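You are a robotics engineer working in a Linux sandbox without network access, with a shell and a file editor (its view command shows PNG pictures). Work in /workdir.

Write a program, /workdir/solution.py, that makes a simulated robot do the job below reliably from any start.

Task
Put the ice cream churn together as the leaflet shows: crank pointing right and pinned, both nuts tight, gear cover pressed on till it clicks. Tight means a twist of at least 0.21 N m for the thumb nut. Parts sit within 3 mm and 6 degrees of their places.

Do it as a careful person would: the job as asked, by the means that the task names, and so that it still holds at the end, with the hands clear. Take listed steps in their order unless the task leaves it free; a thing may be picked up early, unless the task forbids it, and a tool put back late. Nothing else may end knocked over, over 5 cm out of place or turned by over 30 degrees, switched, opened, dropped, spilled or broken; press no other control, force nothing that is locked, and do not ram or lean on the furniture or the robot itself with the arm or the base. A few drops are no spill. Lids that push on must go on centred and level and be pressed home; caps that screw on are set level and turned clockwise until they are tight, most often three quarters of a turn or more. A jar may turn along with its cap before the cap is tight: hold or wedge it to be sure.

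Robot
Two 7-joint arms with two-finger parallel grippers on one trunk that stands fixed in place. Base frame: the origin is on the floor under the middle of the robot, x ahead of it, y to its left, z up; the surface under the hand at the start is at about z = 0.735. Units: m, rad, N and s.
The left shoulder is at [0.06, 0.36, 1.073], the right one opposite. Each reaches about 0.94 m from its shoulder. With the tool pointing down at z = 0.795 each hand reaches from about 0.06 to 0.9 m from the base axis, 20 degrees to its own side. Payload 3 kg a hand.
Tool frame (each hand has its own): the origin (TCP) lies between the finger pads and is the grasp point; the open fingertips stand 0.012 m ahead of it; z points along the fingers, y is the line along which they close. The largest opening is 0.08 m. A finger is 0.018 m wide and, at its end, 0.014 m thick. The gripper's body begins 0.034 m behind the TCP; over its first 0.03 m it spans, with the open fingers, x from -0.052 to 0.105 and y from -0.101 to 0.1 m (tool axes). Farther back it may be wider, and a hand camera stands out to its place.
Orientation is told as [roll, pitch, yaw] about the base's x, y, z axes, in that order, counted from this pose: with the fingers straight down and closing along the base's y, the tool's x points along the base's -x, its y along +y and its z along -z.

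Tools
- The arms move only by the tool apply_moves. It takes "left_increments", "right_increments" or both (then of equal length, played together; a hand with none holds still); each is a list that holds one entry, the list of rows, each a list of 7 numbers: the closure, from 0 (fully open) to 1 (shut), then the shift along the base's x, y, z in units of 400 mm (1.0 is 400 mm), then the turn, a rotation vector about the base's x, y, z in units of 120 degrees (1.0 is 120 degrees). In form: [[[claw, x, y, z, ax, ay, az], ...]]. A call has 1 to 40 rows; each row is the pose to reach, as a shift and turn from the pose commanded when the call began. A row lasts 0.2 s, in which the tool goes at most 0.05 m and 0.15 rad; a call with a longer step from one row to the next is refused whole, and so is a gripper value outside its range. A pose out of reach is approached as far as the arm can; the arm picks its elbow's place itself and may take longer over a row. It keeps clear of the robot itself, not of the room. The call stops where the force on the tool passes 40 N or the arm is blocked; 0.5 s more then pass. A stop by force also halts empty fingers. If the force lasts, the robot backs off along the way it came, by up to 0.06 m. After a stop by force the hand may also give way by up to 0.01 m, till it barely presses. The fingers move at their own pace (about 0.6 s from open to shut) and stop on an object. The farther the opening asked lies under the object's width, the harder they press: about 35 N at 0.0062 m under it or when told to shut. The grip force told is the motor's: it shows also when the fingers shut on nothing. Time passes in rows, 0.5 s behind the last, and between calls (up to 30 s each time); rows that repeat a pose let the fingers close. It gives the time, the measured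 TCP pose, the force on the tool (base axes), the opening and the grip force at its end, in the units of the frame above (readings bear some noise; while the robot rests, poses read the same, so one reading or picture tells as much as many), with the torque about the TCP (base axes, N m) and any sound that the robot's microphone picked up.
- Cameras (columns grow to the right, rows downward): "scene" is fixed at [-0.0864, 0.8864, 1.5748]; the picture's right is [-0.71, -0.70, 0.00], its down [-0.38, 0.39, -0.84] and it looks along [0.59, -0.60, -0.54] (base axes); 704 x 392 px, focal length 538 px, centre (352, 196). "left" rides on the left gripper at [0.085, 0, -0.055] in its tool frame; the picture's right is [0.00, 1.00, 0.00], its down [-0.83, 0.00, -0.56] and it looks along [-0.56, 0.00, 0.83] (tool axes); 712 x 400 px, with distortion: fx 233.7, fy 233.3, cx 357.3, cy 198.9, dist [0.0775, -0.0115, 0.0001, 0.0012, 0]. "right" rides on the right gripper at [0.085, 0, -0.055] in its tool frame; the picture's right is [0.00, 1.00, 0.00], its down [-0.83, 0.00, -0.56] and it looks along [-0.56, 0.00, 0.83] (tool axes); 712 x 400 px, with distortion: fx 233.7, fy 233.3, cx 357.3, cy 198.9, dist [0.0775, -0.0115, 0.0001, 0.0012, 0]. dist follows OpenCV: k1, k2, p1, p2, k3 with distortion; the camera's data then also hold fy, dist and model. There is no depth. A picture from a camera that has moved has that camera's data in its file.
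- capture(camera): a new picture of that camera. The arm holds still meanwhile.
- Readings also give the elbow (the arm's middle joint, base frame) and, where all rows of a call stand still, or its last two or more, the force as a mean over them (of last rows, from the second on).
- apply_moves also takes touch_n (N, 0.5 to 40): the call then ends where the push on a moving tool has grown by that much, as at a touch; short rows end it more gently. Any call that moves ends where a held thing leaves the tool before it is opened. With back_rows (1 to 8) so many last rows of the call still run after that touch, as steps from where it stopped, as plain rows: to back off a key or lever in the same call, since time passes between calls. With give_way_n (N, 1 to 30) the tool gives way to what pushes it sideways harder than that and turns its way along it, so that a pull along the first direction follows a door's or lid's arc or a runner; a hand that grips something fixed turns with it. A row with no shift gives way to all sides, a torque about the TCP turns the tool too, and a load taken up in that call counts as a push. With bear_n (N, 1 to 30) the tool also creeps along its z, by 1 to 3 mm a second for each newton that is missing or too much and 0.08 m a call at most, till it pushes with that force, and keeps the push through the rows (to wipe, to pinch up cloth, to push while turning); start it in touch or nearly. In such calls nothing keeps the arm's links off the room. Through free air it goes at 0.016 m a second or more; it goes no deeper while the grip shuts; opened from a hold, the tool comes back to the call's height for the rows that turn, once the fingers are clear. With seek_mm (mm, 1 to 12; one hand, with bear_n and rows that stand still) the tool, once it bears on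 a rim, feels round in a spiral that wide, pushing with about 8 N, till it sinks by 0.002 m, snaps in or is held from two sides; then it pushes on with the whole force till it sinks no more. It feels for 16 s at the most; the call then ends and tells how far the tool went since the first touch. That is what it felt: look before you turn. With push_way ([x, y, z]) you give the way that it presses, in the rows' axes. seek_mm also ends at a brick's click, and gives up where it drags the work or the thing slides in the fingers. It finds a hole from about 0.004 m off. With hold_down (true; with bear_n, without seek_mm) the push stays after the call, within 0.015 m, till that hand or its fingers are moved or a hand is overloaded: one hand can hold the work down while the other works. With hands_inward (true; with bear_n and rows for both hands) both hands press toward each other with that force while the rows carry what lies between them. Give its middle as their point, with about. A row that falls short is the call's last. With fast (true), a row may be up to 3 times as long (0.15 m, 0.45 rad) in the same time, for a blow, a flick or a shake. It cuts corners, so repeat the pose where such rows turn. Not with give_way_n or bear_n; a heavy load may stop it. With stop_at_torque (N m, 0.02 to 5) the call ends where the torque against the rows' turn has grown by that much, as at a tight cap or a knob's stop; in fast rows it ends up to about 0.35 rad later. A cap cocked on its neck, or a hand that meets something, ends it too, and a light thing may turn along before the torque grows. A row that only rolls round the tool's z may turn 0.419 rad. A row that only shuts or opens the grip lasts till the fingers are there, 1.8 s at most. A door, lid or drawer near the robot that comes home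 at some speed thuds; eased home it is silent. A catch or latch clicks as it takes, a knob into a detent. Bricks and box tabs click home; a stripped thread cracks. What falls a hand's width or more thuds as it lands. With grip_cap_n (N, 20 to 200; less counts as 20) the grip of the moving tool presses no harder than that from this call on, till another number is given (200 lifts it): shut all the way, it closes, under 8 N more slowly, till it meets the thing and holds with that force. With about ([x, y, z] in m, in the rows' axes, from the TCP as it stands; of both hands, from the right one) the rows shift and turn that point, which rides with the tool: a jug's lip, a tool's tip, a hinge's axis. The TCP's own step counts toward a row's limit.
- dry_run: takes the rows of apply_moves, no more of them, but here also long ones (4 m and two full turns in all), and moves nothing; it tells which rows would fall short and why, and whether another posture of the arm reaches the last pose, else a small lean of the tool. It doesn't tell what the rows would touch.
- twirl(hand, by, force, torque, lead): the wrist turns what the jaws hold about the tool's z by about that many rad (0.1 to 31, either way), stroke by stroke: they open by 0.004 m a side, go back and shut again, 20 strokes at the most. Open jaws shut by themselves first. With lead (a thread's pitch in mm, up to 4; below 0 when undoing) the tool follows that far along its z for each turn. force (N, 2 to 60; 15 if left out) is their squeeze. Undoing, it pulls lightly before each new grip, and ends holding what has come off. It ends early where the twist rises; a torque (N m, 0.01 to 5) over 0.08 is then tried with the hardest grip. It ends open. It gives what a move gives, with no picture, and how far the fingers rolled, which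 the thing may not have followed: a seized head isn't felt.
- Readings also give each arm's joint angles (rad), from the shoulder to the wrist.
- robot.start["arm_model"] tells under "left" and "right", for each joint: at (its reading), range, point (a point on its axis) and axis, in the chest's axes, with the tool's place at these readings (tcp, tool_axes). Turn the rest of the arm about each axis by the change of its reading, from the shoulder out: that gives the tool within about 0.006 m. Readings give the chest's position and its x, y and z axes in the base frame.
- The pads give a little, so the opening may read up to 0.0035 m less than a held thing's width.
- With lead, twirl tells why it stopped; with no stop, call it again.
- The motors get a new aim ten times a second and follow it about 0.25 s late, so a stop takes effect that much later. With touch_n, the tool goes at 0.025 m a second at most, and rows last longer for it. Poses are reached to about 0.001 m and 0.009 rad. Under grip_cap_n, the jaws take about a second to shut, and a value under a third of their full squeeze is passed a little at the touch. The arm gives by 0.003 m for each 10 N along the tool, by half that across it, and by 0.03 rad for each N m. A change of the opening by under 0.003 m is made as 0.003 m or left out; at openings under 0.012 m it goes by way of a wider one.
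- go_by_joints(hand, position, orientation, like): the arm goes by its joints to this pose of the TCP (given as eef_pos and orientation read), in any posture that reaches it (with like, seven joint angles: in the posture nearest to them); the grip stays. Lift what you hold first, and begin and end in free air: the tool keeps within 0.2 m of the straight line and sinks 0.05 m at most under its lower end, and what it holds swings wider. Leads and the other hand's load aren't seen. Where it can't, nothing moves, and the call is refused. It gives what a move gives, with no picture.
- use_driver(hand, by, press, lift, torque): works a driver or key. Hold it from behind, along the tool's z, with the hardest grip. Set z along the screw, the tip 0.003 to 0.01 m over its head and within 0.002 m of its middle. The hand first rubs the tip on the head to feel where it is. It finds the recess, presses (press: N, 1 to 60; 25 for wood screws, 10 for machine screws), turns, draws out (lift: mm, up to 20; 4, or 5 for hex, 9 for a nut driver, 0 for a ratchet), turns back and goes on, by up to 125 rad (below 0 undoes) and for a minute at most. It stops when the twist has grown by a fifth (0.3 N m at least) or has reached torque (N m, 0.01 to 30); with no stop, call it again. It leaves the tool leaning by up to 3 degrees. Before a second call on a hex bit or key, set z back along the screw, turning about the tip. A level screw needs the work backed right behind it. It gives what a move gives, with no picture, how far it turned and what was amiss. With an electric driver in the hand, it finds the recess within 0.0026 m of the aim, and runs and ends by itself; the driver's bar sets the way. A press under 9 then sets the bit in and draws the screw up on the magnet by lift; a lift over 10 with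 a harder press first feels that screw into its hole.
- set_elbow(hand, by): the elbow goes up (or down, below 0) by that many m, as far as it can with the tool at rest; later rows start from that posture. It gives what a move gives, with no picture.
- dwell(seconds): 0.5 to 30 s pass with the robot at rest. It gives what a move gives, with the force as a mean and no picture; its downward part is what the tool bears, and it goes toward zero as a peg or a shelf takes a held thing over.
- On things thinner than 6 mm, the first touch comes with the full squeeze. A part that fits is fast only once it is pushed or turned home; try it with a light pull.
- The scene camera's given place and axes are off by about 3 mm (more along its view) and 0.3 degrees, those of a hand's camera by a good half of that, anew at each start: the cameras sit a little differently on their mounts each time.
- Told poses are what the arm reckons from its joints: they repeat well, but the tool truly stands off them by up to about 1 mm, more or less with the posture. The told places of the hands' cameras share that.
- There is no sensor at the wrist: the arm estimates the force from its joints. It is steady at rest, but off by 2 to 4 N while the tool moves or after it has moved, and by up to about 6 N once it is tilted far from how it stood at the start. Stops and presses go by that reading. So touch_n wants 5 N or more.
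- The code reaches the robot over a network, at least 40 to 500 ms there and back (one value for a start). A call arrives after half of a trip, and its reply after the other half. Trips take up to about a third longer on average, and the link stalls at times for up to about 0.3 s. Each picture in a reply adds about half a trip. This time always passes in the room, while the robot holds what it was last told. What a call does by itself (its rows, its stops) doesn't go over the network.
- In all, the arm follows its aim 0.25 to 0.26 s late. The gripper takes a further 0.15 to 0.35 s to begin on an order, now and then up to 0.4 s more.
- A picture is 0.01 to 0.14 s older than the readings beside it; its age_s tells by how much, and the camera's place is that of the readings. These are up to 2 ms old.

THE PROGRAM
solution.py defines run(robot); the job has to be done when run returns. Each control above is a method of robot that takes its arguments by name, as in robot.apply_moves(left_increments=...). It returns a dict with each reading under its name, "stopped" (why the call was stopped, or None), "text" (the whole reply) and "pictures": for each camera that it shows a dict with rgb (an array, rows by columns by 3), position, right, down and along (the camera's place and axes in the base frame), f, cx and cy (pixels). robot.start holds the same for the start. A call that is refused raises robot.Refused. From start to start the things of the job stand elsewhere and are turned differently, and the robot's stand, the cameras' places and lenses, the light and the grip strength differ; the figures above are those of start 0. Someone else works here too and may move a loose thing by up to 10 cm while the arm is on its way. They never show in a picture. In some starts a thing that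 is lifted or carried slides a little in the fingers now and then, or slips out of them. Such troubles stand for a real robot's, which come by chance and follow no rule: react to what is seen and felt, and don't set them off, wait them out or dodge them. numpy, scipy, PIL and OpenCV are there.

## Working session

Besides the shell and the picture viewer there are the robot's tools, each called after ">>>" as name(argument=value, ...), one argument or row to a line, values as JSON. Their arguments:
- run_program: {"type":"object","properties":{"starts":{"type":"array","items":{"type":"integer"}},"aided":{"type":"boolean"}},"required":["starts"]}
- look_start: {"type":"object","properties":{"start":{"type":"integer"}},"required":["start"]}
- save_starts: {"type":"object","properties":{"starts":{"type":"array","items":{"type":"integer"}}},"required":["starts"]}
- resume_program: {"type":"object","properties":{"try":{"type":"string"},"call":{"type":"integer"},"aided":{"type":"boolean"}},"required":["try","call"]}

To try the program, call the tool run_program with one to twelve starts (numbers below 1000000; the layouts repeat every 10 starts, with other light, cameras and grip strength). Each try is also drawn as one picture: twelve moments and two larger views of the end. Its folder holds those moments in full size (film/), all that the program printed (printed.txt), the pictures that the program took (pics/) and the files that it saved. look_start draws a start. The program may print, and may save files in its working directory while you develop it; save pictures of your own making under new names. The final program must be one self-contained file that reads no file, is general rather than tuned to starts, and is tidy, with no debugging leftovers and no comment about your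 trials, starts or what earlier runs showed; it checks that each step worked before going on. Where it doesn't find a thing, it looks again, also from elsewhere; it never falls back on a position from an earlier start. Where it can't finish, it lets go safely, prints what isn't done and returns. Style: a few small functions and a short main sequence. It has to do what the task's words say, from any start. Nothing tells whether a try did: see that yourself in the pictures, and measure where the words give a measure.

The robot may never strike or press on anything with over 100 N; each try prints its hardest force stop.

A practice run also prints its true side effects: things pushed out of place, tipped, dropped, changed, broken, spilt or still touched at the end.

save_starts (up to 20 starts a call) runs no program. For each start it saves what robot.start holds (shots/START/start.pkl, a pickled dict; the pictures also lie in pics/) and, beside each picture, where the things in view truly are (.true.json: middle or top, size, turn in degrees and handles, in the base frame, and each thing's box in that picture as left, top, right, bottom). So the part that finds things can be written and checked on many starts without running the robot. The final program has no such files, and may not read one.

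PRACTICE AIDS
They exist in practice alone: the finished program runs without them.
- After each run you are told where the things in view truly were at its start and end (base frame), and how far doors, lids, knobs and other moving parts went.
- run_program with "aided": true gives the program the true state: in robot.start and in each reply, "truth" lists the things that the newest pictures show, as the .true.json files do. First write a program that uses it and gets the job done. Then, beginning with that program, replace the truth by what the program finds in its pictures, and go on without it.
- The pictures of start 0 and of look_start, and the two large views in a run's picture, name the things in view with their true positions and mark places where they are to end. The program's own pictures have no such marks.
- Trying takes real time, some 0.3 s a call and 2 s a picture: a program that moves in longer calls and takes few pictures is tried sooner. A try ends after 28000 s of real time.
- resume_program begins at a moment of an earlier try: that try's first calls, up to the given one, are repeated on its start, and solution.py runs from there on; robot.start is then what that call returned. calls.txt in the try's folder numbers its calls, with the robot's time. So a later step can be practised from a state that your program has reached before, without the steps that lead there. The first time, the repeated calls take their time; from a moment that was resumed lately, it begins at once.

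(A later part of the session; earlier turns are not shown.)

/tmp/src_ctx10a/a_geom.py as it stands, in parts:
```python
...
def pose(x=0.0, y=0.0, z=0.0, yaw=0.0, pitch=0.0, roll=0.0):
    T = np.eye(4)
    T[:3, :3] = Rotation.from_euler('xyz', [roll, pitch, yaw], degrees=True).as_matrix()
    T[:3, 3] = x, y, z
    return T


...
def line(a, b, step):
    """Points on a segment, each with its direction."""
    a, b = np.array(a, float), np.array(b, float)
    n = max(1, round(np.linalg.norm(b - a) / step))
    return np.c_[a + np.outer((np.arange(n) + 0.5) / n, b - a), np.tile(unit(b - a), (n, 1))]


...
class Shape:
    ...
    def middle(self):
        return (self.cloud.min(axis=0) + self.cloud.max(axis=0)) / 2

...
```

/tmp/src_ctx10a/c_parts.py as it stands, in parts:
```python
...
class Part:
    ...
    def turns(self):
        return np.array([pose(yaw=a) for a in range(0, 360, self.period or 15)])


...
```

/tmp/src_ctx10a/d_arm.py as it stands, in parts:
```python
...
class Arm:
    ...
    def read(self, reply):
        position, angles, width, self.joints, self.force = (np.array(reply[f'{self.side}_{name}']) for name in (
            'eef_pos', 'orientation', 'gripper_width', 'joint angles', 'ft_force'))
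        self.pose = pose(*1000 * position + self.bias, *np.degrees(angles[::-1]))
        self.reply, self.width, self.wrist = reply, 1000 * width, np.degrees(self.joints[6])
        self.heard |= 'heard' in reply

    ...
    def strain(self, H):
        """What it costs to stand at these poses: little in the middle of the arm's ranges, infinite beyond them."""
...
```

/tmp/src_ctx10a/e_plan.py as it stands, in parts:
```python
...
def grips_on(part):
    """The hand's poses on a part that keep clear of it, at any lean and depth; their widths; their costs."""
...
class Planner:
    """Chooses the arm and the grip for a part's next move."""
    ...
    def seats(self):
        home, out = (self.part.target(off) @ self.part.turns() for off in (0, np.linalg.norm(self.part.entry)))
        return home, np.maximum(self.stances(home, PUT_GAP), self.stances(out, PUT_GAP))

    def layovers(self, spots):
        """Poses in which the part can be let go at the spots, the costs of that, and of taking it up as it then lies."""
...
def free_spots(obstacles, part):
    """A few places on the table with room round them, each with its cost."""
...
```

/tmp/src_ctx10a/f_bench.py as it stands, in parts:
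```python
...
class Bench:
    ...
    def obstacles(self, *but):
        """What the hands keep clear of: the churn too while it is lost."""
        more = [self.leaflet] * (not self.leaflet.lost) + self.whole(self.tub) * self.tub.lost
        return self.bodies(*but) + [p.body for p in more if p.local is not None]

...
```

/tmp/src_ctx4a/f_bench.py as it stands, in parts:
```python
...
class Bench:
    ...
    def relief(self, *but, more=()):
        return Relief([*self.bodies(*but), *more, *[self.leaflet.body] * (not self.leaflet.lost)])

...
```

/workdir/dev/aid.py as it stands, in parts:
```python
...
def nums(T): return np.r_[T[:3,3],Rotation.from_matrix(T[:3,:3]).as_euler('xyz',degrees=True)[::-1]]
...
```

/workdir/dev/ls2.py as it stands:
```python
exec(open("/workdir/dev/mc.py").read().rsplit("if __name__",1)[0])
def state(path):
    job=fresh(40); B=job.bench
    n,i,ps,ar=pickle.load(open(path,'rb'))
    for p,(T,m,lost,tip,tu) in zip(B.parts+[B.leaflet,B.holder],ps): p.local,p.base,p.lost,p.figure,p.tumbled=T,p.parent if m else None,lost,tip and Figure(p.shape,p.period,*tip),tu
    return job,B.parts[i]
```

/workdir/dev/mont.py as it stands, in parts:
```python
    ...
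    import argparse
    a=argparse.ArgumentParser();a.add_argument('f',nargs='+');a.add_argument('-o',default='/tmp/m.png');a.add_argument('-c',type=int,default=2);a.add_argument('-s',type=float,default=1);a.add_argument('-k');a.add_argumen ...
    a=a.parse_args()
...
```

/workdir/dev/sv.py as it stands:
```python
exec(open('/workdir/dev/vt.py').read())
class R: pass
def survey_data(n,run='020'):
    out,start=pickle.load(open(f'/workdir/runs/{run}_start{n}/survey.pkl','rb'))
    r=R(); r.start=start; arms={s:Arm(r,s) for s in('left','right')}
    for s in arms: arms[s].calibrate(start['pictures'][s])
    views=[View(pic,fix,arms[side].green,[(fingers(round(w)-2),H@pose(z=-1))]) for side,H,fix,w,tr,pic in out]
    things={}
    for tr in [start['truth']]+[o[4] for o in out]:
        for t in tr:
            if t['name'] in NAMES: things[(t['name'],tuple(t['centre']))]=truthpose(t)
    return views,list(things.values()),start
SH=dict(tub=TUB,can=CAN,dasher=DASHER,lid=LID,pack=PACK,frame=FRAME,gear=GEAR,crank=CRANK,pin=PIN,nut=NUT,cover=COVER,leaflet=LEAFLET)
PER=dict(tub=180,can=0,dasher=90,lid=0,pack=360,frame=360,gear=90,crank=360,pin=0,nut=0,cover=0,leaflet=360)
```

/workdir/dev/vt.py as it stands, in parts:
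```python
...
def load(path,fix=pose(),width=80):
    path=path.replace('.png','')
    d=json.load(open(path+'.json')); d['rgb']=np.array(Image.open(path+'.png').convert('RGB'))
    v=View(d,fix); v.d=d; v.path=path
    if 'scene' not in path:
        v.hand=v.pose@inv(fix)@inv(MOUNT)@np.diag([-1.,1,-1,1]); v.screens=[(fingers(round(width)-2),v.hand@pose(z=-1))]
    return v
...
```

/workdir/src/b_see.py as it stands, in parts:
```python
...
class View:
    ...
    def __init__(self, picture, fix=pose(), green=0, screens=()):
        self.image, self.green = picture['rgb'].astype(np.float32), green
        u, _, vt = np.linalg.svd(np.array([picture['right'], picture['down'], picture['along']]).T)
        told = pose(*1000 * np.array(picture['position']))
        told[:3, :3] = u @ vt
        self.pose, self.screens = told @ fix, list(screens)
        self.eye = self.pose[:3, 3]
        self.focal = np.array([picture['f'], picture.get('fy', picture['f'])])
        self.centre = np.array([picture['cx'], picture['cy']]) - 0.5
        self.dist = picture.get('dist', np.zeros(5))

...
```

```bash
cd /workdir; cat dev/mc.py; cat dev/slips.py; grep -E 'STAGED|RECOVER|find|take|PUT|SHOVE|DRAG|PULL|CHECK|LEAN|left the|blocked|=====' runs/051_start77/log.txt | cut -c1-200 | head -70; ls runs/051_start77/*.pkl | head -40
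```

```text
# random landings after a slip, ideal execution: python3 dev/mc.py seed0 seed1 [names]
exec(open('/workdir/dev/p1.py').read().split("if __name__")[0])
from copy import deepcopy
BASE={}
def fresh(n):
    if n not in BASE:
        job=bench_of(n); BASE[n]=(job,[p.local for p in job.bench.parts])
    job,Ts=BASE[n]
    for p,T in zip(job.bench.parts,Ts): p.base,p.local,p.lost,p.figure=None,T,False,Figure(p.shape,p.period,0,0)
    return job
def lie(p,T):
    T,rest=min(((U,r) for U in T@p.turns() for r in p.rests),key=lambda x:np.linalg.norm(pose(pitch=x[1][0],roll=x[1][1])[2,:3]-x[0][2,:3]))
    p.figure=F=Figure(p.shape,p.period,*rest)
    ax=T[:3,2]; yaw=F.place(T)[2] if p.period or abs(ax[2])>0.99 else np.degrees(np.arctan2(ax[1],ax[0]))
    p.base=None; p.local=F.at([*moved(T,p.shape.middle)[:2],yaw])
def case(seed,names=None):
    rng=np.random.default_rng(seed); job=fresh(40+seed%10); B=job.bench
    k=rng.choice([i for i,p in enumerate(B.parts) if i and (not names or p.name in names)]); p=B.parts[k]
    for q in B.parts[1:k]: q.lost=True; q.settle()
    others=B.obstacles(p); start=p.middle[:2]; rest=p.rests[rng.integers(len(p.rests))] if p is not B.pin else SIDE
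    F=Figure(p.shape,p.period,*rest); along=rng.uniform(0,1)*(rng.random()<0.3)
    for _ in range(300):
        xy=start+along*(WORK_SPOT[:2,3]-start)+rng.normal(size=2)*rng.choice([20,50]); T=F.at([*xy,rng.uniform(0,360)]); pts=moved(T,p.shape.cloud[::3])
        if xy[0]>540 and np.linalg.norm(xy-WORK_SPOT[:2,3])>90 and all(s.distance(moved(inv(U),pts)).min()>0.5 for s,U in others): break
        along*=0.98
    p.local,p.figure=T,F
    return job,p,'%d %s %s (%.0f %.0f %.0f) tub %.0f'%(seed,p.name,rest,*F.place(T),np.linalg.norm(xy-WORK_SPOT[:2,3]))
def play(job,p,limit=8):
    out=[]
    def take(part,plan): out.append('%s%s %.0f/%.0f>%.0f/%.0f t%.0f'%('' if part is p else '['+part.name+']',plan.arm.side[0],*nums(part.pose@plan.grip)[4:],*nums(plan.end@plan.grip)[4:],tilt(plan.end))); job.plan=plan; return plan
    job.centre_shaft=lambda p:0; job.take=take; job.put_down=lambda part,*a:lie(part,job.plan.end); job.insert=lambda *a:True; job.let_go=lambda *a:0; job.inspect=lambda *a:True
    def pull(goals,costs):
        B=job.bench; ways=[(c+more,g,more,*w) for g,c in zip(goals,costs) for more,*w in tugs(job.arms,B.obstacles(),B.tub,g)]
        if not ways: raise Setback('no pull')
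        _,g,more,arm,_,w=min(ways,key=itemgetter(0)); out.append('PULL %s %s w%d c%.0f'%(g[:2,3].round(),arm.side,w,more)); B.tub.local=g
    job.pull=pull
    def shove(part,arm,start,shift):
        out.append('DRAG %s %s lean %.0f'%('' if part is p else part.name,shift[:2].round(),nums(start)[4])); part.local=pose(*shift)@part.local
    job.drag=shove
    for a in job.arms: a.look=lambda:0
    for _ in range(limit):
        try:
            if job.mount(p): return out,True
        except Setback as e: return out+[str(e)],False
    return out+['LOOP'],False
if __name__=='__main__':
    for seed in range(int(sys.argv[1]),int(sys.argv[2])) if sys.argv[1]!='-' else map(int,sys.argv[2].split(',')):
        t=time.time(); job,p,txt=case(seed,sys.argv[3] if len(sys.argv)>3 else None); out,ok=play(job,p)
        print('ok  ' if ok else 'FAIL',txt,'|',', '.join(out),'%.0fs'%(time.time()-t),flush=True)
import glob,re,numpy as np
for d in sorted(glob.glob('/workdir/runs/*')):
    try: L=open(d+'/log.txt').read().split('\n')
    except: continue
    take=None
    for i,l in enumerate(L):
        m=re.search(r'take (\w+) \w+ \(([^)]*)\)',l)
        if m: take=(m.group(1),np.array(m.group(2).split(),float))
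        if 'left the tool' in l and 'RECOVER' not in l and take:
            p=np.array(re.search(r'\(([^)]*)\)',l).group(1).split(),float); w=re.search(r' w(\S+)',l).group(1)
            nxt=next((x for x in L[i:] if re.search('find %s (near|wide \()'%take[0],x)),''); m=re.search(r'\(([^)]*)\) yaw (\S+) tilt (\S+)',nxt)
            land=np.array(m.group(1).split(),float) if m else None
            print(d[-12:].lstrip('s/n'),take[0],'up %.0f side %.0f w%s'%(p[2]-take[1][2],np.linalg.norm(p[:2]-take[1][:2]),w),'heard' in l, 'moved %.0f tilt %s'%(np.linalg.norm(land[:2]-p[:2]),m.group(3)) if m else '?')
#0 ===== tub t=0 cpu 1
#10 take nut left (659.7 155.5 755.0 -33.1 -6.0 -0.0) -> (599.2 225.0 755.0 -0.0 -6.0 0.0) cpu 46
#20 PUT DOWN nut (599.2 225.0 755.0) tilt 6
#39 find nut near (600.4 225.2 744.0) yaw -106 tilt 0 true-est (-0.4 -0.2 -0.0) yaw 0 tilt 0/0
#51 PULLED (792.0 82.0 735.0 -3.5 0.0 0.0) [('left', '(639.9 72.4 912.6 -85.1 -0.1 -0.0)')]
#60 find tub wide (726.0 83.6 809.2) yaw 2 tilt 0 true-est (-1.0 0.4 -0.2) yaw 0 tilt 0/0
#60 ===== can t=149 cpu 66
#60 take can left (878.9 286.4 823.0 -10.5 -12.0 0.0) -> (725.5 84.1 836.9 -43.4 -12.0 0.0) cpu 67
#73 STAGED DROP can (839.7 235.7 988.0 -18.8 -12.1 -0.0) up 165
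#74 RECOVER staged 1
#84 CHECK lost ['can', 'lid']
#86 find can wide (685.0 212.8 772.7) yaw 174 tilt 90 
#86 find lid wide (736.1 293.3 746.0) yaw -169 tilt 0 
#98 find can near (683.9 213.1 772.7) yaw 174 tilt 90 true-est (0.1 -0.1 0.3) yaw 0 tilt 90/90
#110 find lid near (735.6 293.7 746.0) yaw 152 tilt 0 true-est (0.4 -0.7 -0.0) yaw 0 tilt 0/0
#110 SHOVE can (683.9 213.1 772.7) yaw 174 tilt 90
#116   DRAGGED left (692.7 220.0 824.9 -89.8 -36.0 0.0) -> (802.7 221.0 815.2 -89.7 -35.9 -0.2) F (-2.2 2.9 8.0)
#129 find can near (781.0 195.0 772.7) yaw 156 tilt 90 true-est (-0.0 0.0 0.3) yaw 0 tilt 90/90
#129 SHOVE can (781.0 195.0 772.7) yaw 156 tilt 90
#135   DRAGGED left (789.7 200.8 824.8 -90.2 -48.2 0.4) -> (819.9 218.4 821.0 -90.1 -48.1 0.3) F (-2.3 2.5 7.3)
#148 find can near (801.0 191.4 772.7) yaw 155 tilt 90 true-est (0.0 -0.4 0.3) yaw 0 tilt 90/90
#148 SHOVE can (801.0 191.4 772.7) yaw 155 tilt 90
#154   DRAGGED left (810.4 189.9 822.2 60.0 11.7 0.0) -> (828.0 221.3 818.7 60.0 11.9 -0.1) F (-2.1 1.3 8.4)
#168 find can near (809.2 201.4 772.7) yaw 155 tilt 90 true-est (-0.2 -0.4 0.3) yaw 0 tilt 90/90
#168 SHOVE can (809.2 201.4 772.7) yaw 155 tilt 90
#174   DRAGGED left (818.2 197.8 822.3 60.1 -0.1 -0.3) -> (842.2 222.1 822.1 60.0 0.0 -0.1) F (-1.5 2.0 7.6)
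#188 find can near (826.1 211.4 772.7) yaw 155 tilt 90 true-est (-0.1 -0.4 0.3) yaw 0 tilt 90/90
#188 SHOVE can (826.1 211.4 772.7) yaw 155 tilt 90
#195   DRAGGED left (832.6 206.3 824.0 -150.1 12.1 0.3) -> (865.9 215.6 824.7 -150.1 12.0 0.3) F (-3.7 1.0 10.2)
#208 find can near (853.7 213.2 772.7) yaw 156 tilt 90 true-est (0.3 -0.2 0.3) yaw 0 tilt 90/90
#208 SHOVE can (853.7 213.2 772.7) yaw 156 tilt 90
#215   DRAGGED left (859.4 210.1 824.6 -179.8 12.2 0.0) -> (877.2 240.0 823.6 -179.8 12.2 0.3) F (-1.0 0.7 8.2)
#228 find can near (865.7 230.5 772.7) yaw 156 tilt 90 true-est (-0.7 -0.5 0.3) yaw 0 tilt 90/90
#228 SHOVE can (865.7 230.5 772.7) yaw 156 tilt 90
#234   DRAGGED left (869.1 226.3 824.7 0.3 -24.2 0.6) -> (879.3 259.1 824.2 0.5 -24.2 -0.2) F (1.6 -1.6 9.4)
#247 find can near (866.6 244.6 772.7) yaw 156 tilt 90 true-est (0.4 0.4 0.3) yaw 0 tilt 90/90
#247 SHOVE can (866.7 244.6 772.7) yaw 156 tilt 90
#253   DRAGGED left (873.1 245.8 823.6 -60.0 -24.0 0.3) -> (872.4 210.3 823.4 -59.9 -23.9 0.3) F (-2.1 2.4 8.3)
#266 find can near (871.5 226.5 772.7) yaw 156 tilt 90 true-est (-0.5 -0.5 0.3) yaw 0 tilt 90/90
#266 SHOVE can (871.5 226.5 772.7) yaw 156 tilt 90
#272   DRAGGED left (874.7 222.7 824.9 0.3 -24.3 -0.3) -> (875.9 256.4 824.5 0.4 -24.3 -0.7) F (4.1 -1.7 9.3)
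#285 find can near (865.9 246.4 772.7) yaw 156 tilt 90 true-est (0.1 -0.4 0.3) yaw 0 tilt 90/90
#285 SHOVE can (866.0 246.4 772.7) yaw 156 tilt 90
#291   DRAGGED left (872.2 242.4 823.3 0.2 -12.3 0.1) -> (880.7 208.7 822.9 0.2 -12.1 0.3) F (-2.6 2.4 10.1)
#304 find can near (870.2 203.6 772.7) yaw 156 tilt 90 true-est (-0.2 -0.6 0.3) yaw 0 tilt 90/90
#304 SHOVE can (870.2 203.6 772.7) yaw 156 tilt 90
#310   DRAGGED left (874.7 207.3 824.8 -59.7 -36.0 0.3) -> (875.6 242.3 821.4 -59.8 -36.4 0.1) F (3.9 -0.2 8.1)
#323 find can near (864.8 224.9 772.7) yaw 157 tilt 90 true-est (0.2 0.1 0.3) yaw 0 tilt 90/90
#323 SHOVE can (864.8 224.9 772.7) yaw 157 tilt 90
#329   DRAGGED left (868.8 220.9 825.0 0.3 -24.3 0.0) -> (879.0 253.6 825.0 0.4 -24.4 -0.3) F (2.7 -2.9 8.8)
#342 find can near (867.8 241.6 772.7) yaw 157 tilt 90 true-est (0.2 -0.6 0.3) yaw 0 tilt 90/90
#342 SHOVE can (867.9 241.6 772.7) yaw 157 tilt 90
#348   DRAGGED left (874.5 237.4 823.5 -0.1 -12.3 0.1) -> (883.1 203.5 823.4 -0.1 -12.1 0.2) F (-1.8 1.8 8.1)
#361 find can near (882.3 220.8 772.7) yaw 157 tilt 90 true-est (-0.3 0.2 0.3) yaw 0 tilt 90/90
#361 SHOVE can (882.3 220.8 772.7) yaw 157 tilt 90
#367   DRAGGED left (887.0 219.9 824.0 -29.7 -24.5 0.1) -> (878.2 252.4 824.0 -29.6 -24.7 -0.1) F (3.8 -1.6 7.7)
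#380 find can near (867.5 241.5 772.7) yaw 157 tilt 90 true-est (-0.5 0.5 0.3) yaw 0 tilt 90/90
#380 SHOVE can (867.5 241.5 772.7) yaw 157 tilt 90
#386   DRAGGED left (874.1 243.5 825.1 -60.1 -24.1 0.4) -> (873.7 208.9 824.1 -60.1 -24.1 0.5) F (-1.7 4.1 9.8)
#399 find can near (874.3 227.6 772.7) yaw 157 tilt 90 true-est (-0.3 0.4 0.3) yaw 0 tilt 90/90
#399 SHOVE can (874.3 227.6 772.7) yaw 157 tilt 90
#405   DRAGGED left (877.8 224.5 824.4 -0.1 -24.2 0.3) -> (878.7 259.3 824.3 0.0 -24.4 0.0) F (1.3 -0.9 9.4)
#418 find can near (867.7 244.5 772.7) yaw 157 tilt 90 true-est (0.3 -0.5 0.3) yaw 0 tilt 90/90
#418 SHOVE can (867.7 244.5 772.7) yaw 157 tilt 90
#424   DRAGGED left (873.4 246.5 824.2 -60.0 -24.1 0.1) -> (873.4 211.0 823.9 -60.0 -24.2 0.3) F (-1.4 3.1 9.1)
#437 find can near (871.3 223.9 772.7) yaw 156 tilt 90 true-est (-0.3 0.1 0.3) yaw 0 tilt 90/90
#437 SHOVE can (871.3 223.9 772.7) yaw 156 tilt 90
#443   DRAGGED left (874.8 221.3 824.3 0.2 -24.3 0.3) -> (875.8 255.5 824.2 0.3 -24.6 0.1) F (4.7 -3.1 9.2)
#456 find can near (866.0 243.8 772.7) yaw 156 tilt 90 true-est (0.0 0.2 0.3) yaw 0 tilt 90/90
#456 SHOVE can (866.0 243.8 772.7) yaw 156 tilt 90
runs/051_start77/state_0.pkl
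runs/051_start77/state_10.pkl
runs/051_start77/state_110.pkl
runs/051_start77/state_129.pkl
runs/051_start77/state_148.pkl
runs/051_start77/state_168.pkl
runs/051_start77/state_188.pkl
runs/051_start77/state_208.pkl
runs/051_start77/state_228.pkl
runs/051_start77/state_247.pkl
runs/051_start77/state_266.pkl
runs/051_start77/state_285.pkl
runs/051_start77/state_304.pkl
runs/051_start77/state_323.pkl
runs/051_start77/state_342.pkl
runs/051_start77/state_361.pkl
runs/051_start77/state_380.pkl
runs/051_start77/state_39.pkl
runs/051_start77/state_399.pkl
runs/051_start77/state_418.pkl
runs/051_start77/state_437.pkl
runs/051_start77/state_456.pkl
runs/051_start77/state_51.pkl
runs/051_start77/state_60.pkl
runs/051_start77/state_76.pkl
runs/051_start77/views.pkl
```

```bash
cd /workdir; export OMP_NUM_THREADS=1 OPENBLAS_NUM_THREADS=1; cat dev/p1.py | head -30; cat > /tmp/a.py <<'EOF'
exec(open('/workdir/dev/ls2.py').read())
job,p=state('runs/051_start77/state_266.pkl'); B=job.bench
print('leaflet',nums(B.leaflet.pose))
G,W,C=grips_on(p); print(len(G))
for g,c in zip(G,C): print(nums(g).round(0),c, end=' | ')
print()
for n in (110,129,168,208,266):
    job,p=state(f'runs/051_start77/state_{n}.pkl'); B=job.bench
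    t=time.time(); P=Planner(job.arms,p,B.obstacles(p)); dt=time.time()-t
    hands=(p.pose@p.turns())[:,None]@P.grips
    a=job.arms[0]
    print(n,p.middle,'reach',np.isfinite(a.strain(hands)).sum(),'wrist',np.isfinite(P.relief.strain(a,hands)).sum(),'picks',np.isfinite(P.picks).sum(),'%.1fs'%dt)
EOF
python /tmp/a.py
```

```text
# offline planner test on the saved survey layouts, with parts tipped
exec(open('/workdir/dev/sv.py').read())
import sys,warnings; warnings.filterwarnings('ignore')
def bench_of(n):
    views,things,start=survey_data(n); r=R(); r.start=start; job=Job(r); B=job.bench; things=list(things)
    for p in B.parts+[B.leaflet]:
        i=next(i for i,t in enumerate(things) if t[0]==p.name); p.local,p.lost=things.pop(i)[1],False
    B.holder.local,B.holder.lost=B.pin.local,False; B.tub.local=WORK_SPOT
    for p in B.parts:
        if p.name=='nut' and np.linalg.norm(p.local[:2,3]-WORK_SPOT[:2,3])<130: p.local=pose(600,300,735)
    return job
def tilt(T): return np.degrees(np.arccos(np.clip(T[2,2],-1,1)))
def route(job,p):
    out=[]
    for _ in range(5):
        t=time.time(); plan=job.next_move(p)
        if not plan: return out+['NONE %.0fs'%(time.time()-t)]
        a,b=nums(p.pose@plan.grip),nums(plan.end@plan.grip)
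        out.append('%s %.0f>%.0f t%.0f %.0fs'%(plan.arm.side[0],a[4],b[4],tilt(plan.end),time.time()-t))
        if plan.final: return out
        rest=min(p.rests,key=lambda r:np.linalg.norm(pose(pitch=r[0],roll=r[1])[2,:3]-plan.end[2,:3])); F=Figure(p.shape,p.period,*rest); p.local=F.at([*moved(plan.end,p.shape.middle)[:2],F.place(plan.end)[2]])
    return out+['LOOP']
if __name__=='__main__':
  for n in map(int,sys.argv[2:]):
    job=bench_of(n); rng=np.random.default_rng(n)
    for p in job.bench.parts[1:]:
        T0=p.local; res=[]
        for rest in ([UPRIGHT] if sys.argv[1]=='up' else [r for r in p.rests if r!=UPRIGHT]):
            p.local=T0 if rest==UPRIGHT else Figure(p.shape,p.period,*rest).at([*T0[:2,3]+[0,-25*(p.name=='pin')],rng.uniform(0,360)])
            res.append((rest,route(job,p)))
leaflet [993.5 100.9 735.9   6.4   0.    0. ]
376
[ -8.   0.  85.   0. -90.   0.] 0.2 | [ -8.   0.  90.   0. -90.   0.] 3.0 | [ -8.   0.  80.   0. -90.   0.] 3.0 | [  -8.    0.   85.    0.   90. -180.] 0.2 | [  -8.    0.   90.    0.   90. -180.] 3.0 | [  -8.    0.   80.    0.   90. -180.] 3.0 | [ -8.   0.  81.   0. -84.   0.] 3.0 | [ -8.   0.  86. 180.  84.  -0.] 0.2 | [ -7.   0.  91. 180.  84.  -0.] 3.0 | [ -7.   0.  92.   0. -78.   0.] 3.0 | [ -8.   0.  87.   0. -72.   0.] 0.2 | [ -6.   0.  92. 180.  72.  -0.] 3.0 | [ -5.   0.  93.   0. -66.   0.] 3.0 | [ -7.   0.  88. 180.  66.  -0.] 0.2 | [ -9.   0.  84. 180.  66.  -0.] 3.0 | [ -7.   0.  89.   0. -60.   0.] 0.2 | [ -9.   0.  85.   0. -60.   0.] 3.0 | [ -4.   0.  93. 180.  60.  -0.] 3.0 | [ -9.   0.  85. 180.  60.  -0.] 3.0 | [ -6.   0.  90.   0. -54.   0.] 0.2 | [ -4.   0.  94.   0. -54.   0.] 3.0 | [ -9.   0.  86.   0. -54.   0.] 3.0 | [ -6.   0.  90. 180.  54.  -0.] 0.2 | [ -4.   0.  94. 180.  54.  -0.] 3.0 | [ -9.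   0.  86. 180.  54.  -0.] 3.0 | [ -2.   0.  87.   0. -48.   0.] 0.0 | [ -6.   0.  90.   0. -48.   0.] 0.2 | [ -3.   0.  94.   0. -48.   0.] 3.0 | [ -9.   0.  87.   0. -48.   0.] 3.0 | [ -6.   0.  90. 180.  48.   0.] 0.2 | [ -3.   0.  94. 180.  48.   0.] 3.0 | [ -9.   0.  87. 180.  48.   0.] 3.0 | [ -5.   0.  91.   0. -42.   0.] 0.2 | [ -2.   0.  94.   0. -42.   0.] 3.0 | [ -9.   0.  88.   0. -42.   0.] 3.0 | [ -2.   0.  87. 180.  42.   0.] 0.0 | [ -5.   0.  91. 180.  42.   0.] 0.2 | [ -2.   0.  94. 180.  42.   0.] 3.0 | [ -9.   0.  88. 180.  42.   0.] 3.0 | [ -2.   0.  87.   0. -36.   0.] 0.0 | [ -5.   0.  91.   0. -36.   0.] 0.2 | [ -1.   0.  94.   0. -36.   0.] 3.0 | [ -9.   0.  89.   0. -36.   0.] 3.0 | [ -2.   0.  87. 180.  36.   0.] 0.0 | [ -5.   0.  91. 180.  36.   0.] 0.2 | [ -1.   0.  94. 180.  36.   0.] 3.0 | [ -9.   0.  89. 180.  36.   0.] 3.0 | [ -1.   0.  88.   0. -30.   0.] 0.0 | [ -4.   0.  92.   0. -30.   0.] 0.2 | [  0.   0.  94.   0. -30.   0.] 3.0 | [ -8.   0.  89.   0. -30.   0.] 3.0 | [ -1.   0.  88. 180.  30.   0.] 0.0 | [ -4.   0.  92. 180.  30.   0.] 0.2 | [  0.   0.  94. 180.  30.   0.] 3.0 | [ -8.   0.  89. 180.  30.   0.] 3.0 | [ -1.   0.  88.   0. -24.   0.] 0.0 | [ -3.   0.  92.   0. -24.   0.] 0.2 | [  1.   0.  94.   0. -24.   0.] 3.0 | [ -8.   0.  90.   0. -24.   0.] 3.0 | [ -1.   0.  88. 180.  24.   0.] 0.0 | [ -3.   0.  92. 180.  24.   0.] 0.2 | [  1.   0.  94. 180.  24.   0.] 3.0 | [ -8.   0.  90. 180.  24.   0.] 3.0 | [ -1.   0.  88.   0. -18.   0.] 0.0 | [ -2.   0.  93.   0. -18.   0.] 0.2 | [  2.   0.  94.   0. -18.   0.] 3.0 | [ -7.   0.  91.   0. -18.   0.] 3.0 | [ -1.   0.  88. 180.  18.   0.] 0.0 | [ -2.   0.  93. 180.  18.   0.] 0.2 | [  2.   0.  94. 180.  18.   0.] 3.0 | [ -7.   0.  91. 180.  18.   0.] 3.0 | [ -1.   0.  88.   0.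 -12.   0.] 0.0 | [ -2.   0.  93.   0. -12.   0.] 0.2 | [  3.   0.  94.   0. -12.   0.] 3.0 | [ -7.   0.  92.   0. -12.   0.] 3.0 | [ -1.   0.  88. 180.  12.   0.] 0.0 | [ -2.   0.  93. 180.  12.   0.] 0.2 | [  3.   0.  94. 180.  12.   0.] 3.0 | [ -7.   0.  92. 180.  12.   0.] 3.0 | [-0.  0. 88.  0. -6.  0.] 0.0 | [-1.  0. 93.  0. -6.  0.] 0.2 | [ 4.  0. 93.  0. -6.  0.] 3.0 | [-6.  0. 92.  0. -6.  0.] 3.0 | [ -0.   0.  88. 180.   6.   0.] 0.0 | [ -1.   0.  93. 180.   6.   0.] 0.2 | [  4.   0.  93. 180.   6.   0.] 3.0 | [ -6.   0.  92. 180.   6.   0.] 3.0 | [ 0.  0. 88.  0.  0.  0.] 0.0 | [ 0.  0. 93.  0.  0.  0.] 0.2 | [ 5.  0. 93.  0.  0.  0.] 3.0 | [-5.  0. 93.  0.  0.  0.] 3.0 | [  0.   0.  88. 180.   0.   0.] 0.0 | [  0.   0.  93. 180.   0.   0.] 0.2 | [  5.   0.  93. 180.   0.   0.] 3.0 | [ -5.   0.  93. 180.   0.   0.] 3.0 | [ 0.  0. 88.  0.  6.  0.] 0.0 | [ 1.  0. 93.  0.  6.  0.] 0.2 | [ 6.  0. 92.  0.  6.  0.] 3.0 | [-4.  0. 93.  0.  6.  0.] 3.0 | [  0.   0.  88. 180.  -6.   0.] 0.0 | [  1.   0.  93. 180.  -6.   0.] 0.2 | [  6.   0.  92. 180.  -6.   0.] 3.0 | [ -4.   0.  93. 180.  -6.   0.] 3.0 | [ 1.  0. 88.  0. 12.  0.] 0.0 | [ 2.  0. 93.  0. 12.  0.] 0.2 | [ 7.  0. 92.  0. 12.  0.] 3.0 | [-3.  0. 94.  0. 12.  0.] 3.0 | [  1.   0.  88. 180. -12.   0.] 0.0 | [  2.   0.  93. 180. -12.   0.] 0.2 | [  7.   0.  92. 180. -12.   0.] 3.0 | [ -3.   0.  94. 180. -12.   0.] 3.0 | [ 1.  0. 88.  0. 18.  0.] 0.0 | [ 2.  0. 93.  0. 18.  0.] 0.2 | [ 7.  0. 91.  0. 18.  0.] 3.0 | [-2.  0. 94.  0. 18.  0.] 3.0 | [  1.   0.  88. 180. -18.   0.] 0.0 | [  2.   0.  93. 180. -18.   0.] 0.2 | [  7.   0.  91. 180. -18.   0.] 3.0 | [ -2.   0.  94. 180. -18.   0.] 3.0 | [ 1.  0. 88.  0. 24.  0.] 0.0 | [ 3.  0. 92.  0. 24.  0.] 0.2 | [ 8.  0. 90.  0. 24.  0.] 3.0 | [-1.  0. 94.  0. 24.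  0.] 3.0 | [  1.   0.  88. 180. -24.   0.] 0.0 | [  3.   0.  92. 180. -24.   0.] 0.2 | [  8.   0.  90. 180. -24.   0.] 3.0 | [ -1.   0.  94. 180. -24.   0.] 3.0 | [ 1.  0. 88.  0. 30.  0.] 0.0 | [ 4.  0. 92.  0. 30.  0.] 0.2 | [ 8.  0. 89.  0. 30.  0.] 3.0 | [-0.  0. 94.  0. 30.  0.] 3.0 | [  1.   0.  88. 180. -30.   0.] 0.0 | [  4.   0.  92. 180. -30.   0.] 0.2 | [  8.   0.  89. 180. -30.   0.] 3.0 | [ -0.   0.  94. 180. -30.   0.] 3.0 | [ 2.  0. 87.  0. 36.  0.] 0.0 | [ 5.  0. 91.  0. 36.  0.] 0.2 | [ 9.  0. 89.  0. 36.  0.] 3.0 | [ 1.  0. 94.  0. 36.  0.] 3.0 | [  2.   0.  87. 180. -36.   0.] 0.0 | [  5.   0.  91. 180. -36.   0.] 0.2 | [  9.   0.  89. 180. -36.   0.] 3.0 | [  1.   0.  94. 180. -36.   0.] 3.0 | [ 2.  0. 87.  0. 42.  0.] 0.0 | [ 5.  0. 91.  0. 42.  0.] 0.2 | [ 9.  0. 88.  0. 42.  0.] 3.0 | [ 2.  0. 94.  0. 42.  0.] 3.0 | [  5.   0.  91. 180. -42.   0.] 0.2 | [  9.   0.  88. 180. -42.   0.] 3.0 | [  2.   0.  94. 180. -42.   0.] 3.0 | [ 6.  0. 90.  0. 48.  0.] 0.2 | [ 9.  0. 87.  0. 48.  0.] 3.0 | [ 3.  0. 94.  0. 48.  0.] 3.0 | [  2.   0.  87. 180. -48.   0.] 0.0 | [  6.   0.  90. 180. -48.   0.] 0.2 | [  9.   0.  87. 180. -48.   0.] 3.0 | [  3.   0.  94. 180. -48.   0.] 3.0 | [ 6.  0. 90.  0. 54.  0.] 0.2 | [ 9.  0. 86.  0. 54.  0.] 3.0 | [ 4.  0. 94.  0. 54.  0.] 3.0 | [  6.   0.  90. 180. -54.   0.] 0.2 | [  9.   0.  86. 180. -54.   0.] 3.0 | [  4.   0.  94. 180. -54.   0.] 3.0 | [ 9.  0. 85.  0. 60.  0.] 3.0 | [ 4.  0. 93.  0. 60.  0.] 3.0 | [  7.   0.  89. 180. -60.   0.] 0.2 | [  9.   0.  85. 180. -60.   0.] 3.0 | [ 7.  0. 88.  0. 66.  0.] 0.2 | [ 9.  0. 84.  0. 66.  0.] 3.0 | [  5.   0.  93. 180. -66.   0.] 3.0 | [ 6.  0. 92.  0. 72.  0.] 3.0 | [  8.   0.  87. 180. -72.   0.] 0.2 | [  7.   0.  92. 180. -78.   0.] 3.0 | [ 8.  0. 86.  0. 84.  0.] 0.2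 | [ 7.  0. 91.  0. 84.  0.] 3.0 | [  8.   0.  81. 180. -84.   0.] 3.0 | [ 8.  0. 85.  0. 90. -0.] 0.2 | [ 8.  0. 80.  0. 90. -0.] 3.0 | [ 8.  0. 90.  0. 90. -0.] 3.0 | [  8.   0.  85.   0. -90. 180.] 0.2 | [  8.   0.  80.   0. -90. 180.] 3.0 | [  8.   0.  90.   0. -90. 180.] 3.0 | [ -8.   0.  50.   0. -90.   0.] 2.2 | [ -8.   0.  55.   0. -90.   0.] 5.0 | [ -8.   0.  45.   0. -90.   0.] 5.0 | [  -8.    0.   50.    0.   90. -180.] 2.2 | [  -8.    0.   55.    0.   90. -180.] 5.0 | [  -8.    0.   45.    0.   90. -180.] 5.0 | [ 8.  0. 50.  0. 90. -0.] 2.2 | [ 8.  0. 45.  0. 90. -0.] 5.0 | [ 8.  0. 55.  0. 90. -0.] 5.0 | [  8.   0.  50.   0. -90. 180.] 2.2 | [  8.   0.  45.   0. -90. 180.] 5.0 | [  8.   0.  55.   0. -90. 180.] 5.0 | [ -0.   0.  10. 180.   0. 180.] 6.0 | [ -0.   0.   5. 180.   0. 180.] 6.2 | [ -5.   0.   5. 180.   0. 180.] 9.0 | [  5.   0.   5. 180.   0. 180.] 9.0 | [ -0.   0.  10.   0.   0. 180.] 6.0 | [ -0.   0.   5.   0.   0. 180.] 6.2 | [ -5.   0.   5.   0.   0. 180.] 9.0 | [  5.   0.   5.   0.   0. 180.] 9.0 | [ -0.   0.  10. 180.  -6. 180.] 6.0 | [ -1.   0.   5. 180.  -6. 180.] 6.2 | [ -6.   0.   6. 180.  -6. 180.] 9.0 | [  4.   0.   5. 180.  -6. 180.] 9.0 | [ -0.   0.  10.   0.   6. 180.] 6.0 | [ -1.   0.   5.   0.   6. 180.] 6.2 | [ -6.   0.   6.   0.   6. 180.] 9.0 | [  4.   0.   5.   0.   6. 180.] 9.0 | [ -1.   0.  10. 180. -12. 180.] 6.0 | [ -2.   0.   5. 180. -12. 180.] 6.2 | [ -7.   0.   6. 180. -12. 180.] 9.0 | [  3.   0.   4. 180. -12. 180.] 9.0 | [ -1.   0.  10.   0.  12. 180.] 6.0 | [ -2.   0.   5.   0.  12. 180.] 6.2 | [ -7.   0.   6.   0.  12. 180.] 9.0 | [  3.   0.   4.   0.  12. 180.] 9.0 | [ -1.   0.  10. 180. -18. 180.] 6.0 | [ -2.   0.   5. 180. -18. 180.] 6.2 | [ -7.   0.   7. 180. -18. 180.] 9.0 | [  2.   0.   4. 180. -18. 180.] 9.0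 | [ -1.   0.  10.   0.  18. 180.] 6.0 | [ -2.   0.   5.   0.  18. 180.] 6.2 | [ -7.   0.   7.   0.  18. 180.] 9.0 | [  2.   0.   4.   0.  18. 180.] 9.0 | [ -1.   0.  10. 180. -24. 180.] 6.0 | [ -3.   0.   6. 180. -24. 180.] 6.2 | [ -8.   0.   8. 180. -24. 180.] 9.0 | [  1.   0.   4. 180. -24. 180.] 9.0 | [ -1.   0.  10.   0.  24. 180.] 6.0 | [ -3.   0.   6.   0.  24. 180.] 6.2 | [ -8.   0.   8.   0.  24. 180.] 9.0 | [  1.   0.   4.   0.  24. 180.] 9.0 | [ -1.   0.  10. 180. -30. 180.] 6.0 | [ -4.   0.   6. 180. -30. 180.] 6.2 | [ -8.   0.   9. 180. -30. 180.] 9.0 | [  0.   0.   4. 180. -30. 180.] 9.0 | [ -1.   0.  10.   0.  30. 180.] 6.0 | [ -4.   0.   6.   0.  30. 180.] 6.2 | [ -8.   0.   9.   0.  30. 180.] 9.0 | [  0.   0.   4.   0.  30. 180.] 9.0 | [ -2.   0.  11. 180. -36. 180.] 6.0 | [ -5.   0.   7. 180. -36. 180.] 6.2 | [ -9.   0.   9. 180. -36. 180.] 9.0 | [ -1.   0.   4. 180. -36. 180.] 9.0 | [ -2.   0.  11.   0.  36. 180.] 6.0 | [ -5.   0.   7.   0.  36. 180.] 6.2 | [ -9.   0.   9.   0.  36. 180.] 9.0 | [ -1.   0.   4.   0.  36. 180.] 9.0 | [ -2.   0.  11. 180. -42. 180.] 6.0 | [ -5.   0.   7. 180. -42. 180.] 6.2 | [ -9.   0.  10. 180. -42. 180.] 9.0 | [ -2.   0.   4. 180. -42. 180.] 9.0 | [ -5.   0.   7.   0.  42. 180.] 6.2 | [ -9.   0.  10.   0.  42. 180.] 9.0 | [ -2.   0.   4.   0.  42. 180.] 9.0 | [ -6.   0.   8. 180. -48. 180.] 6.2 | [ -9.   0.  11. 180. -48. 180.] 9.0 | [ -3.   0.   4. 180. -48. 180.] 9.0 | [ -2.   0.  11.   0.  48. 180.] 6.0 | [ -6.   0.   8.   0.  48. 180.] 6.2 | [ -9.   0.  11.   0.  48. 180.] 9.0 | [ -3.   0.   4.   0.  48. 180.] 9.0 | [ -6.   0.   8. 180. -54. 180.] 6.2 | [ -9.   0.  12. 180. -54. 180.] 9.0 | [ -4.   0.   4. 180. -54. 180.] 9.0 | [ -6.   0.   8.   0.  54. 180.] 6.2 | [ -9.   0.  12.   0.  54. 180.] 9.0 | [ -4.   0.   4.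   0.  54. 180.] 9.0 | [ -9.   0.  13. 180. -60. 180.] 9.0 | [ -4.   0.   5. 180. -60. 180.] 9.0 | [ -7.   0.   9.   0.  60. 180.] 6.2 | [ -9.   0.  13.   0.  60. 180.] 9.0 | [ -7.   0.  10. 180. -66. 180.] 6.2 | [ -9.   0.  14. 180. -66. 180.] 9.0 | [  -5.    0.    5.    0.   66. -180.] 9.0 | [ -6.   0.   6. 180. -72. 180.] 9.0 | [  -8.    0.   11.    0.   72. -180.] 6.2 | [  -7.    0.    6.    0.   78. -180.] 9.0 | [ -8.   0.  12. 180. -84. 180.] 6.2 | [ -7.   0.   7. 180. -84. 180.] 9.0 | [  -8.    0.   17.    0.   84. -180.] 9.0 | [ -8.   0.  13.   0. -90.   0.] 6.2 | [ -8.   0.  18.   0. -90.   0.] 9.0 | [ -8.   0.   8.   0. -90.   0.] 9.0 | [  -8.    0.   13.    0.   90. -180.] 6.2 | [  -8.    0.   18.    0.   90. -180.] 9.0 | [  -8.    0.    8.    0.   90. -180.] 9.0 | [ 8.  0. 13.  0. 90. -0.] 6.2 | [ 8.  0.  8.  0. 90. -0.] 9.0 | [ 8.  0. 18.  0. 90. -0.] 9.0 | [  8.   0.  13.   0. -90. 180.] 6.2 | [  8.   0.   8.   0. -90. 180.] 9.0 | [  8.   0.  18.   0. -90. 180.] 9.0 | [  8.   0.  17. 180.  84. 180.] 9.0 | [  8.   0.  12.   0. -84. 180.] 6.2 | [  7.   0.   7.   0. -84. 180.] 9.0 | [  7.   0.   6. 180.  78. 180.] 9.0 | [  8.   0.  11. 180.  72. 180.] 6.2 | [  6.   0.   6.   0. -72. 180.] 9.0 | [  5.   0.   5. 180.  66. 180.] 9.0 | [  7.   0.  10.   0. -66. 180.] 6.2 | [  9.   0.  14.   0. -66. 180.] 9.0 | [  7.   0.   9. 180.  60. 180.] 6.2 | [  9.   0.  13. 180.  60. 180.] 9.0 | [  4.   0.   5.   0. -60. 180.] 9.0 | [  9.   0.  13.   0. -60. 180.] 9.0 | [  6.   0.   8. 180.  54. 180.] 6.2 | [  4.   0.   4. 180.  54. 180.] 9.0 | [  9.   0.  12. 180.  54. 180.] 9.0 | [  6.   0.   8.   0. -54. 180.] 6.2 | [  4.   0.   4.   0. -54. 180.] 9.0 | [  9.   0.  12.   0. -54. 180.] 9.0 | [  2.   0.  11. 180.  48. 180.] 6.0 | [  6.   0.   8. 180.  48. 180.] 6.2 | [  3.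   0.   4. 180.  48. 180.] 9.0 | [  9.   0.  11. 180.  48. 180.] 9.0 | [  6.   0.   8.   0. -48. 180.] 6.2 | [  3.   0.   4.   0. -48. 180.] 9.0 | [  9.   0.  11.   0. -48. 180.] 9.0 | [  5.   0.   7. 180.  42. 180.] 6.2 | [  2.   0.   4. 180.  42. 180.] 9.0 | [  9.   0.  10. 180.  42. 180.] 9.0 | [  2.   0.  11.   0. -42. 180.] 6.0 | [  5.   0.   7.   0. -42. 180.] 6.2 | [  2.   0.   4.   0. -42. 180.] 9.0 | [  9.   0.  10.   0. -42. 180.] 9.0 | [  2.   0.  11. 180.  36. 180.] 6.0 | [  5.   0.   7. 180.  36. 180.] 6.2 | [  1.   0.   4. 180.  36. 180.] 9.0 | [  9.   0.   9. 180.  36. 180.] 9.0 | [  2.   0.  11.   0. -36. 180.] 6.0 | [  5.   0.   7.   0. -36. 180.] 6.2 | [  1.   0.   4.   0. -36. 180.] 9.0 | [  9.   0.   9.   0. -36. 180.] 9.0 | [  1.   0.  10. 180.  30. 180.] 6.0 | [  4.   0.   6. 180.  30. 180.] 6.2 | [ -0.   0.   4. 180.  30. 180.] 9.0 | [  8.   0.   9. 180.  30. 180.] 9.0 | [  1.   0.  10.   0. -30. 180.] 6.0 | [  4.   0.   6.   0. -30. 180.] 6.2 | [ -0.   0.   4.   0. -30. 180.] 9.0 | [  8.   0.   9.   0. -30. 180.] 9.0 | [  1.   0.  10. 180.  24. 180.] 6.0 | [  3.   0.   6. 180.  24. 180.] 6.2 | [ -1.   0.   4. 180.  24. 180.] 9.0 | [  8.   0.   8. 180.  24. 180.] 9.0 | [  1.   0.  10.   0. -24. 180.] 6.0 | [  3.   0.   6.   0. -24. 180.] 6.2 | [ -1.   0.   4.   0. -24. 180.] 9.0 | [  8.   0.   8.   0. -24. 180.] 9.0 | [  1.   0.  10. 180.  18. 180.] 6.0 | [  2.   0.   5. 180.  18. 180.] 6.2 | [ -2.   0.   4. 180.  18. 180.] 9.0 | [  7.   0.   7. 180.  18. 180.] 9.0 | [  1.   0.  10.   0. -18. 180.] 6.0 | [  2.   0.   5.   0. -18. 180.] 6.2 | [ -2.   0.   4.   0. -18. 180.] 9.0 | [  7.   0.   7.   0. -18. 180.] 9.0 | [  1.   0.  10. 180.  12. 180.] 6.0 | [  2.   0.   5. 180.  12. 180.] 6.2 | [ -3.   0.   4. 180.  12. 180.] 9.0 | [  7.   0.   6. 180.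  12. 180.] 9.0 | [  1.   0.  10.   0. -12. 180.] 6.0 | [  2.   0.   5.   0. -12. 180.] 6.2 | [ -3.   0.   4.   0. -12. 180.] 9.0 | [  7.   0.   6.   0. -12. 180.] 9.0 | [  0.   0.  10. 180.   6. 180.] 6.0 | [  1.   0.   5. 180.   6. 180.] 6.2 | [ -4.   0.   5. 180.   6. 180.] 9.0 | [  6.   0.   6. 180.   6. 180.] 9.0 | [  0.   0.  10.   0.  -6. 180.] 6.0 | [  1.   0.   5.   0.  -6. 180.] 6.2 | [ -4.   0.   5.   0.  -6. 180.] 9.0 | [  6.   0.   6.   0.  -6. 180.] 9.0 | 
110 [683.9 213.1 772.7] reach 550 wrist 550 picks 0 0.3s
129 [781.  195.  772.7] reach 264 wrist 238 picks 0 0.1s
168 [809.2 201.4 772.7] reach 230 wrist 182 picks 0 0.0s
208 [853.7 213.2 772.7] reach 190 wrist 98 picks 4 0.0s
266 [871.5 226.5 772.7] reach 168 wrist 60 picks 4 0.0s
```

```bash
cd /workdir; export OMP_NUM_THREADS=1 OPENBLAS_NUM_THREADS=1; cat > /tmp/a.py <<'EOF'
exec(open('/workdir/dev/ls2.py').read())
job,p=state('runs/051_start77/state_266.pkl'); B=job.bench
P=Planner(job.arms,p,B.obstacles(p))
for t,a,g in np.argwhere(np.isfinite(P.picks)): print(t,a,g,nums(P.grips[g]).round(0),nums(p.pose@p.turns()[t]@P.grips[g]).round(0),P.picks[t,a,g])
sp=free_spots(B.obstacles(p),p); print([(T[:2,3],round(c,1)) for T,c in sp])
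ends,puts,picks=P.layovers(sp)
print(puts.shape,np.isfinite(puts).sum(axis=(0,2)),np.isfinite(P.seats[1]).sum(axis=(0,2)))
for t,a,g in np.argwhere(np.isfinite(P.picks)): print(g,np.isfinite(puts[:,a,g]).sum())
n=len(ends)//2
print('upright',np.isfinite(puts[:n]).sum(axis=(0,2)),'side',np.isfinite(puts[n:]).sum(axis=(0,2)))
both=np.isfinite(puts[n:]).any(axis=0)&(np.isfinite(puts[:n]).any(axis=0)|np.isfinite(P.seats[1]).any(axis=0)); print(both.sum(axis=1))
for q in B.parts: print(q.name,q.middle[:2].round(),end='; ')
EOF
python /tmp/a.py
```

```text
1 0 7 [ -8.   0.  86. 180.  84.  -0.] [839. 243. 780. -22.  -6. -15.] 2.897363055653271
1 0 8 [ -7.   0.  91. 180.  84.  -0.] [834. 245. 780. -22.  -6. -15.] 3.912476664575877
13 0 173 [ 8.  0. 86.  0. 84.  0.] [839. 243. 780. -22.  -6. -15.] 2.897363055653261
13 0 174 [ 7.  0. 91.  0. 84.  0.] [834. 245. 780. -22.  -6. -15.] 3.912476664575867
[(array([850., 225.]), np.float64(2.8)), (array([ 750., -400.]), np.float64(4.3)), (array([850., 550.]), np.float64(4.4)), (array([800., -75.]), np.float64(5.0)), (array([ 800., -300.]), np.float64(6.1)), (array([ 650., -400.]), np.float64(6.2))]
(144, 2, 376) [ 690 4978] [608 152]
7 2
8 2
173 0
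174 0
upright [ 614 3414] side [  76 1564]
[0 7]
tub [726.  84.]; can [871. 226.]; dasher [866. 418.]; lid [736. 294.]; pack [639. 457.]; pack [743. 455.]; frame [ 868. -204.]; nut [600. 225.]; nut [650. 334.]; gear [ 705. -245.]; cover [ 608. -282.]; crank [ 689. -158.]; pin [626. -66.]; 
```

```bash
cd /workdir; python dev/slips.py | awk '{print}' | cut -c1-90 | tail -60; grep -l "left the tool" runs/*/printed.txt | wc -l
```

```text
025_start1 dasher up 164 side 1 w0.0 True ?
025_start1 pack up 25 side 0 w0.0 False ?
025_start3 nut up 164 side 114 w0.0 True ?
025_start3 pack up 24 side 1 w0.0 False ?
025_start3 nut up 98 side 1 w0.0 False ?
025_start3 crank up 134 side 1 w0.0 False ?
025_start5 lid up 25 side 1 w0.0 False ?
025_start5 gear up 167 side 217 w0.0 True ?
025_start5 crank up 167 side 2 w0.0 True ?
033_start3 nut up 26 side 0 w0.0 False moved 1 tilt 0
033_start5 nut up 120 side 1 w0.0 False moved 1 tilt 0
038_start18 nut up 165 side 1 w0.0 True moved 5 tilt 0
038_start18 can up 25 side 0 w25.9 False moved 2 tilt 0
038_start18 pack up 91 side 0 w0.0 False moved 47 tilt 90
038_start7 nut up 25 side 1 w0.0 False moved 1 tilt 0
038_start7 frame up 103 side 1 w0.0 False moved 5 tilt 0
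038_start7 crank up 123 side 1 w0.0 False moved 92 tilt 0
041_start1 dasher up 72 side 1 w0.0 False moved 13 tilt 0
041_start1 pack up 115 side 1 w0.0 False moved 23 tilt 0
041_start3 nut up 166 side 369 w0.0 True moved 64 tilt 90
047_start52 pack up 163 side 159 w0.0 True moved 76 tilt 90
047_start54 pack up 164 side 174 w0.0 True moved 49 tilt 90
047_start54 pack up 115 side 0 w0.0 False moved 49 tilt 90
047_start55 frame up 125 side 0 w0.0 False moved 4 tilt 0
047_start57 dasher up 165 side 47 w0.0 True moved 47 tilt 0
047_start57 dasher up 165 side 361 w0.0 False ?
047_start59 can up 67 side 237 w65.9 False ?
049_start60 pack up 90 side 1 w0.0 False moved 15 tilt 0
049_start62 can up 133 side 0 w26.1 False moved 127 tilt 90
049_start66 dasher up 153 side 0 w0.0 True moved 29 tilt 0
049_start66 dasher up 137 side 0 w0.0 False moved 95 tilt 90
049_start69 can up 27 side 1 w34.0 False moved 1 tilt 0
049_start69 pack up 145 side 2 w0.0 True moved 77 tilt 90
049_start69 pack up 107 side 1 w0.0 False moved 54 tilt 90
049_start69 pack up 252 side 10 w0.0 True moved 181 tilt 90
049_start69 nut up 92 side 1 w0.0 False moved 1 tilt 0
049_start69 nut up 131 side 0 w0.0 False moved 25 tilt 0
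049_start69 cover up 120 side 1 w22.8 False moved 85 tilt 0
049_start69 crank up 98 side 1 w0.0 False moved 54 tilt 0
051_start74 pack up 133 side 0 w0.0 False moved 53 tilt 90
051_start75 frame up 165 side 122 w0.0 False moved 92 tilt 0
051_start76 pack up 165 side 171 w0.0 True moved 58 tilt 90
051_start76 pack up 255 side 1 w0.0 True moved 39 tilt 90
051_start76 pack up 165 side 172 w0.0 True moved 43 tilt 90
051_start76 frame up 73 side 1 w0.0 False moved 5 tilt 0
051_start76 frame up 23 side 0 w0.0 False moved 8 tilt 0
051_start78 frame up 159 side 345 w0.0 False ?
30/workdir/dev/slips.py:11: SyntaxWarning: invalid escape sequence '\('
  nxt=next((x for x in L[i:] if re.search('find %s (near|wide \()'%take[0],x)),''); m=re.search(r'\(([^)]*)\) yaw (\S+) tilt (\S+)',nxt)
```

```bash
cd /workdir; python - <<'EOF'
import json,numpy as np,cv2
c=json.load(open('start0/pics/000_scene.json')); im=cv2.imread('runs/052_start104/film/00_0s.png'); print(im.shape, c.keys())
c=json.load(open(sorted(__import__('glob').glob('shots/4/pics/*scene.json'))[0])); im=cv2.imread(sorted(__import__('glob').glob('shots/4/pics/*scene.png'))[0])
R=np.array([c['right'],c['down'],c['along']]); P=np.array(c['position']); im=cv2.resize(im,None,fx=2,fy=2)
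def pr(p): q=R@(np.array(p)/1000-P); return (int(2*(c['cx']+c['f']*q[0]/q[2])),int(2*(c['cy']+c['f']*q[1]/q[2])))
for x in range(500,1201,100): cv2.line(im,pr((x,-600,735)),pr((x,900,735)),(0,0,255),1); cv2.putText(im,str(x),pr((x,600,735)),0,0.4,(0,0,0))
for y in range(-600,901,100): cv2.line(im,pr((500,y,735)),pr((1200,y,735)),(255,0,0),1); cv2.putText(im,str(y),pr((500,y,735)),0,0.4,(0,255,255))
cv2.imwrite('/tmp/m.png',im)
EOF
```

```text
(400, 640, 3) dict_keys(['position', 'right', 'down', 'along', 'f', 'cx', 'cy', 'age_s'])
```

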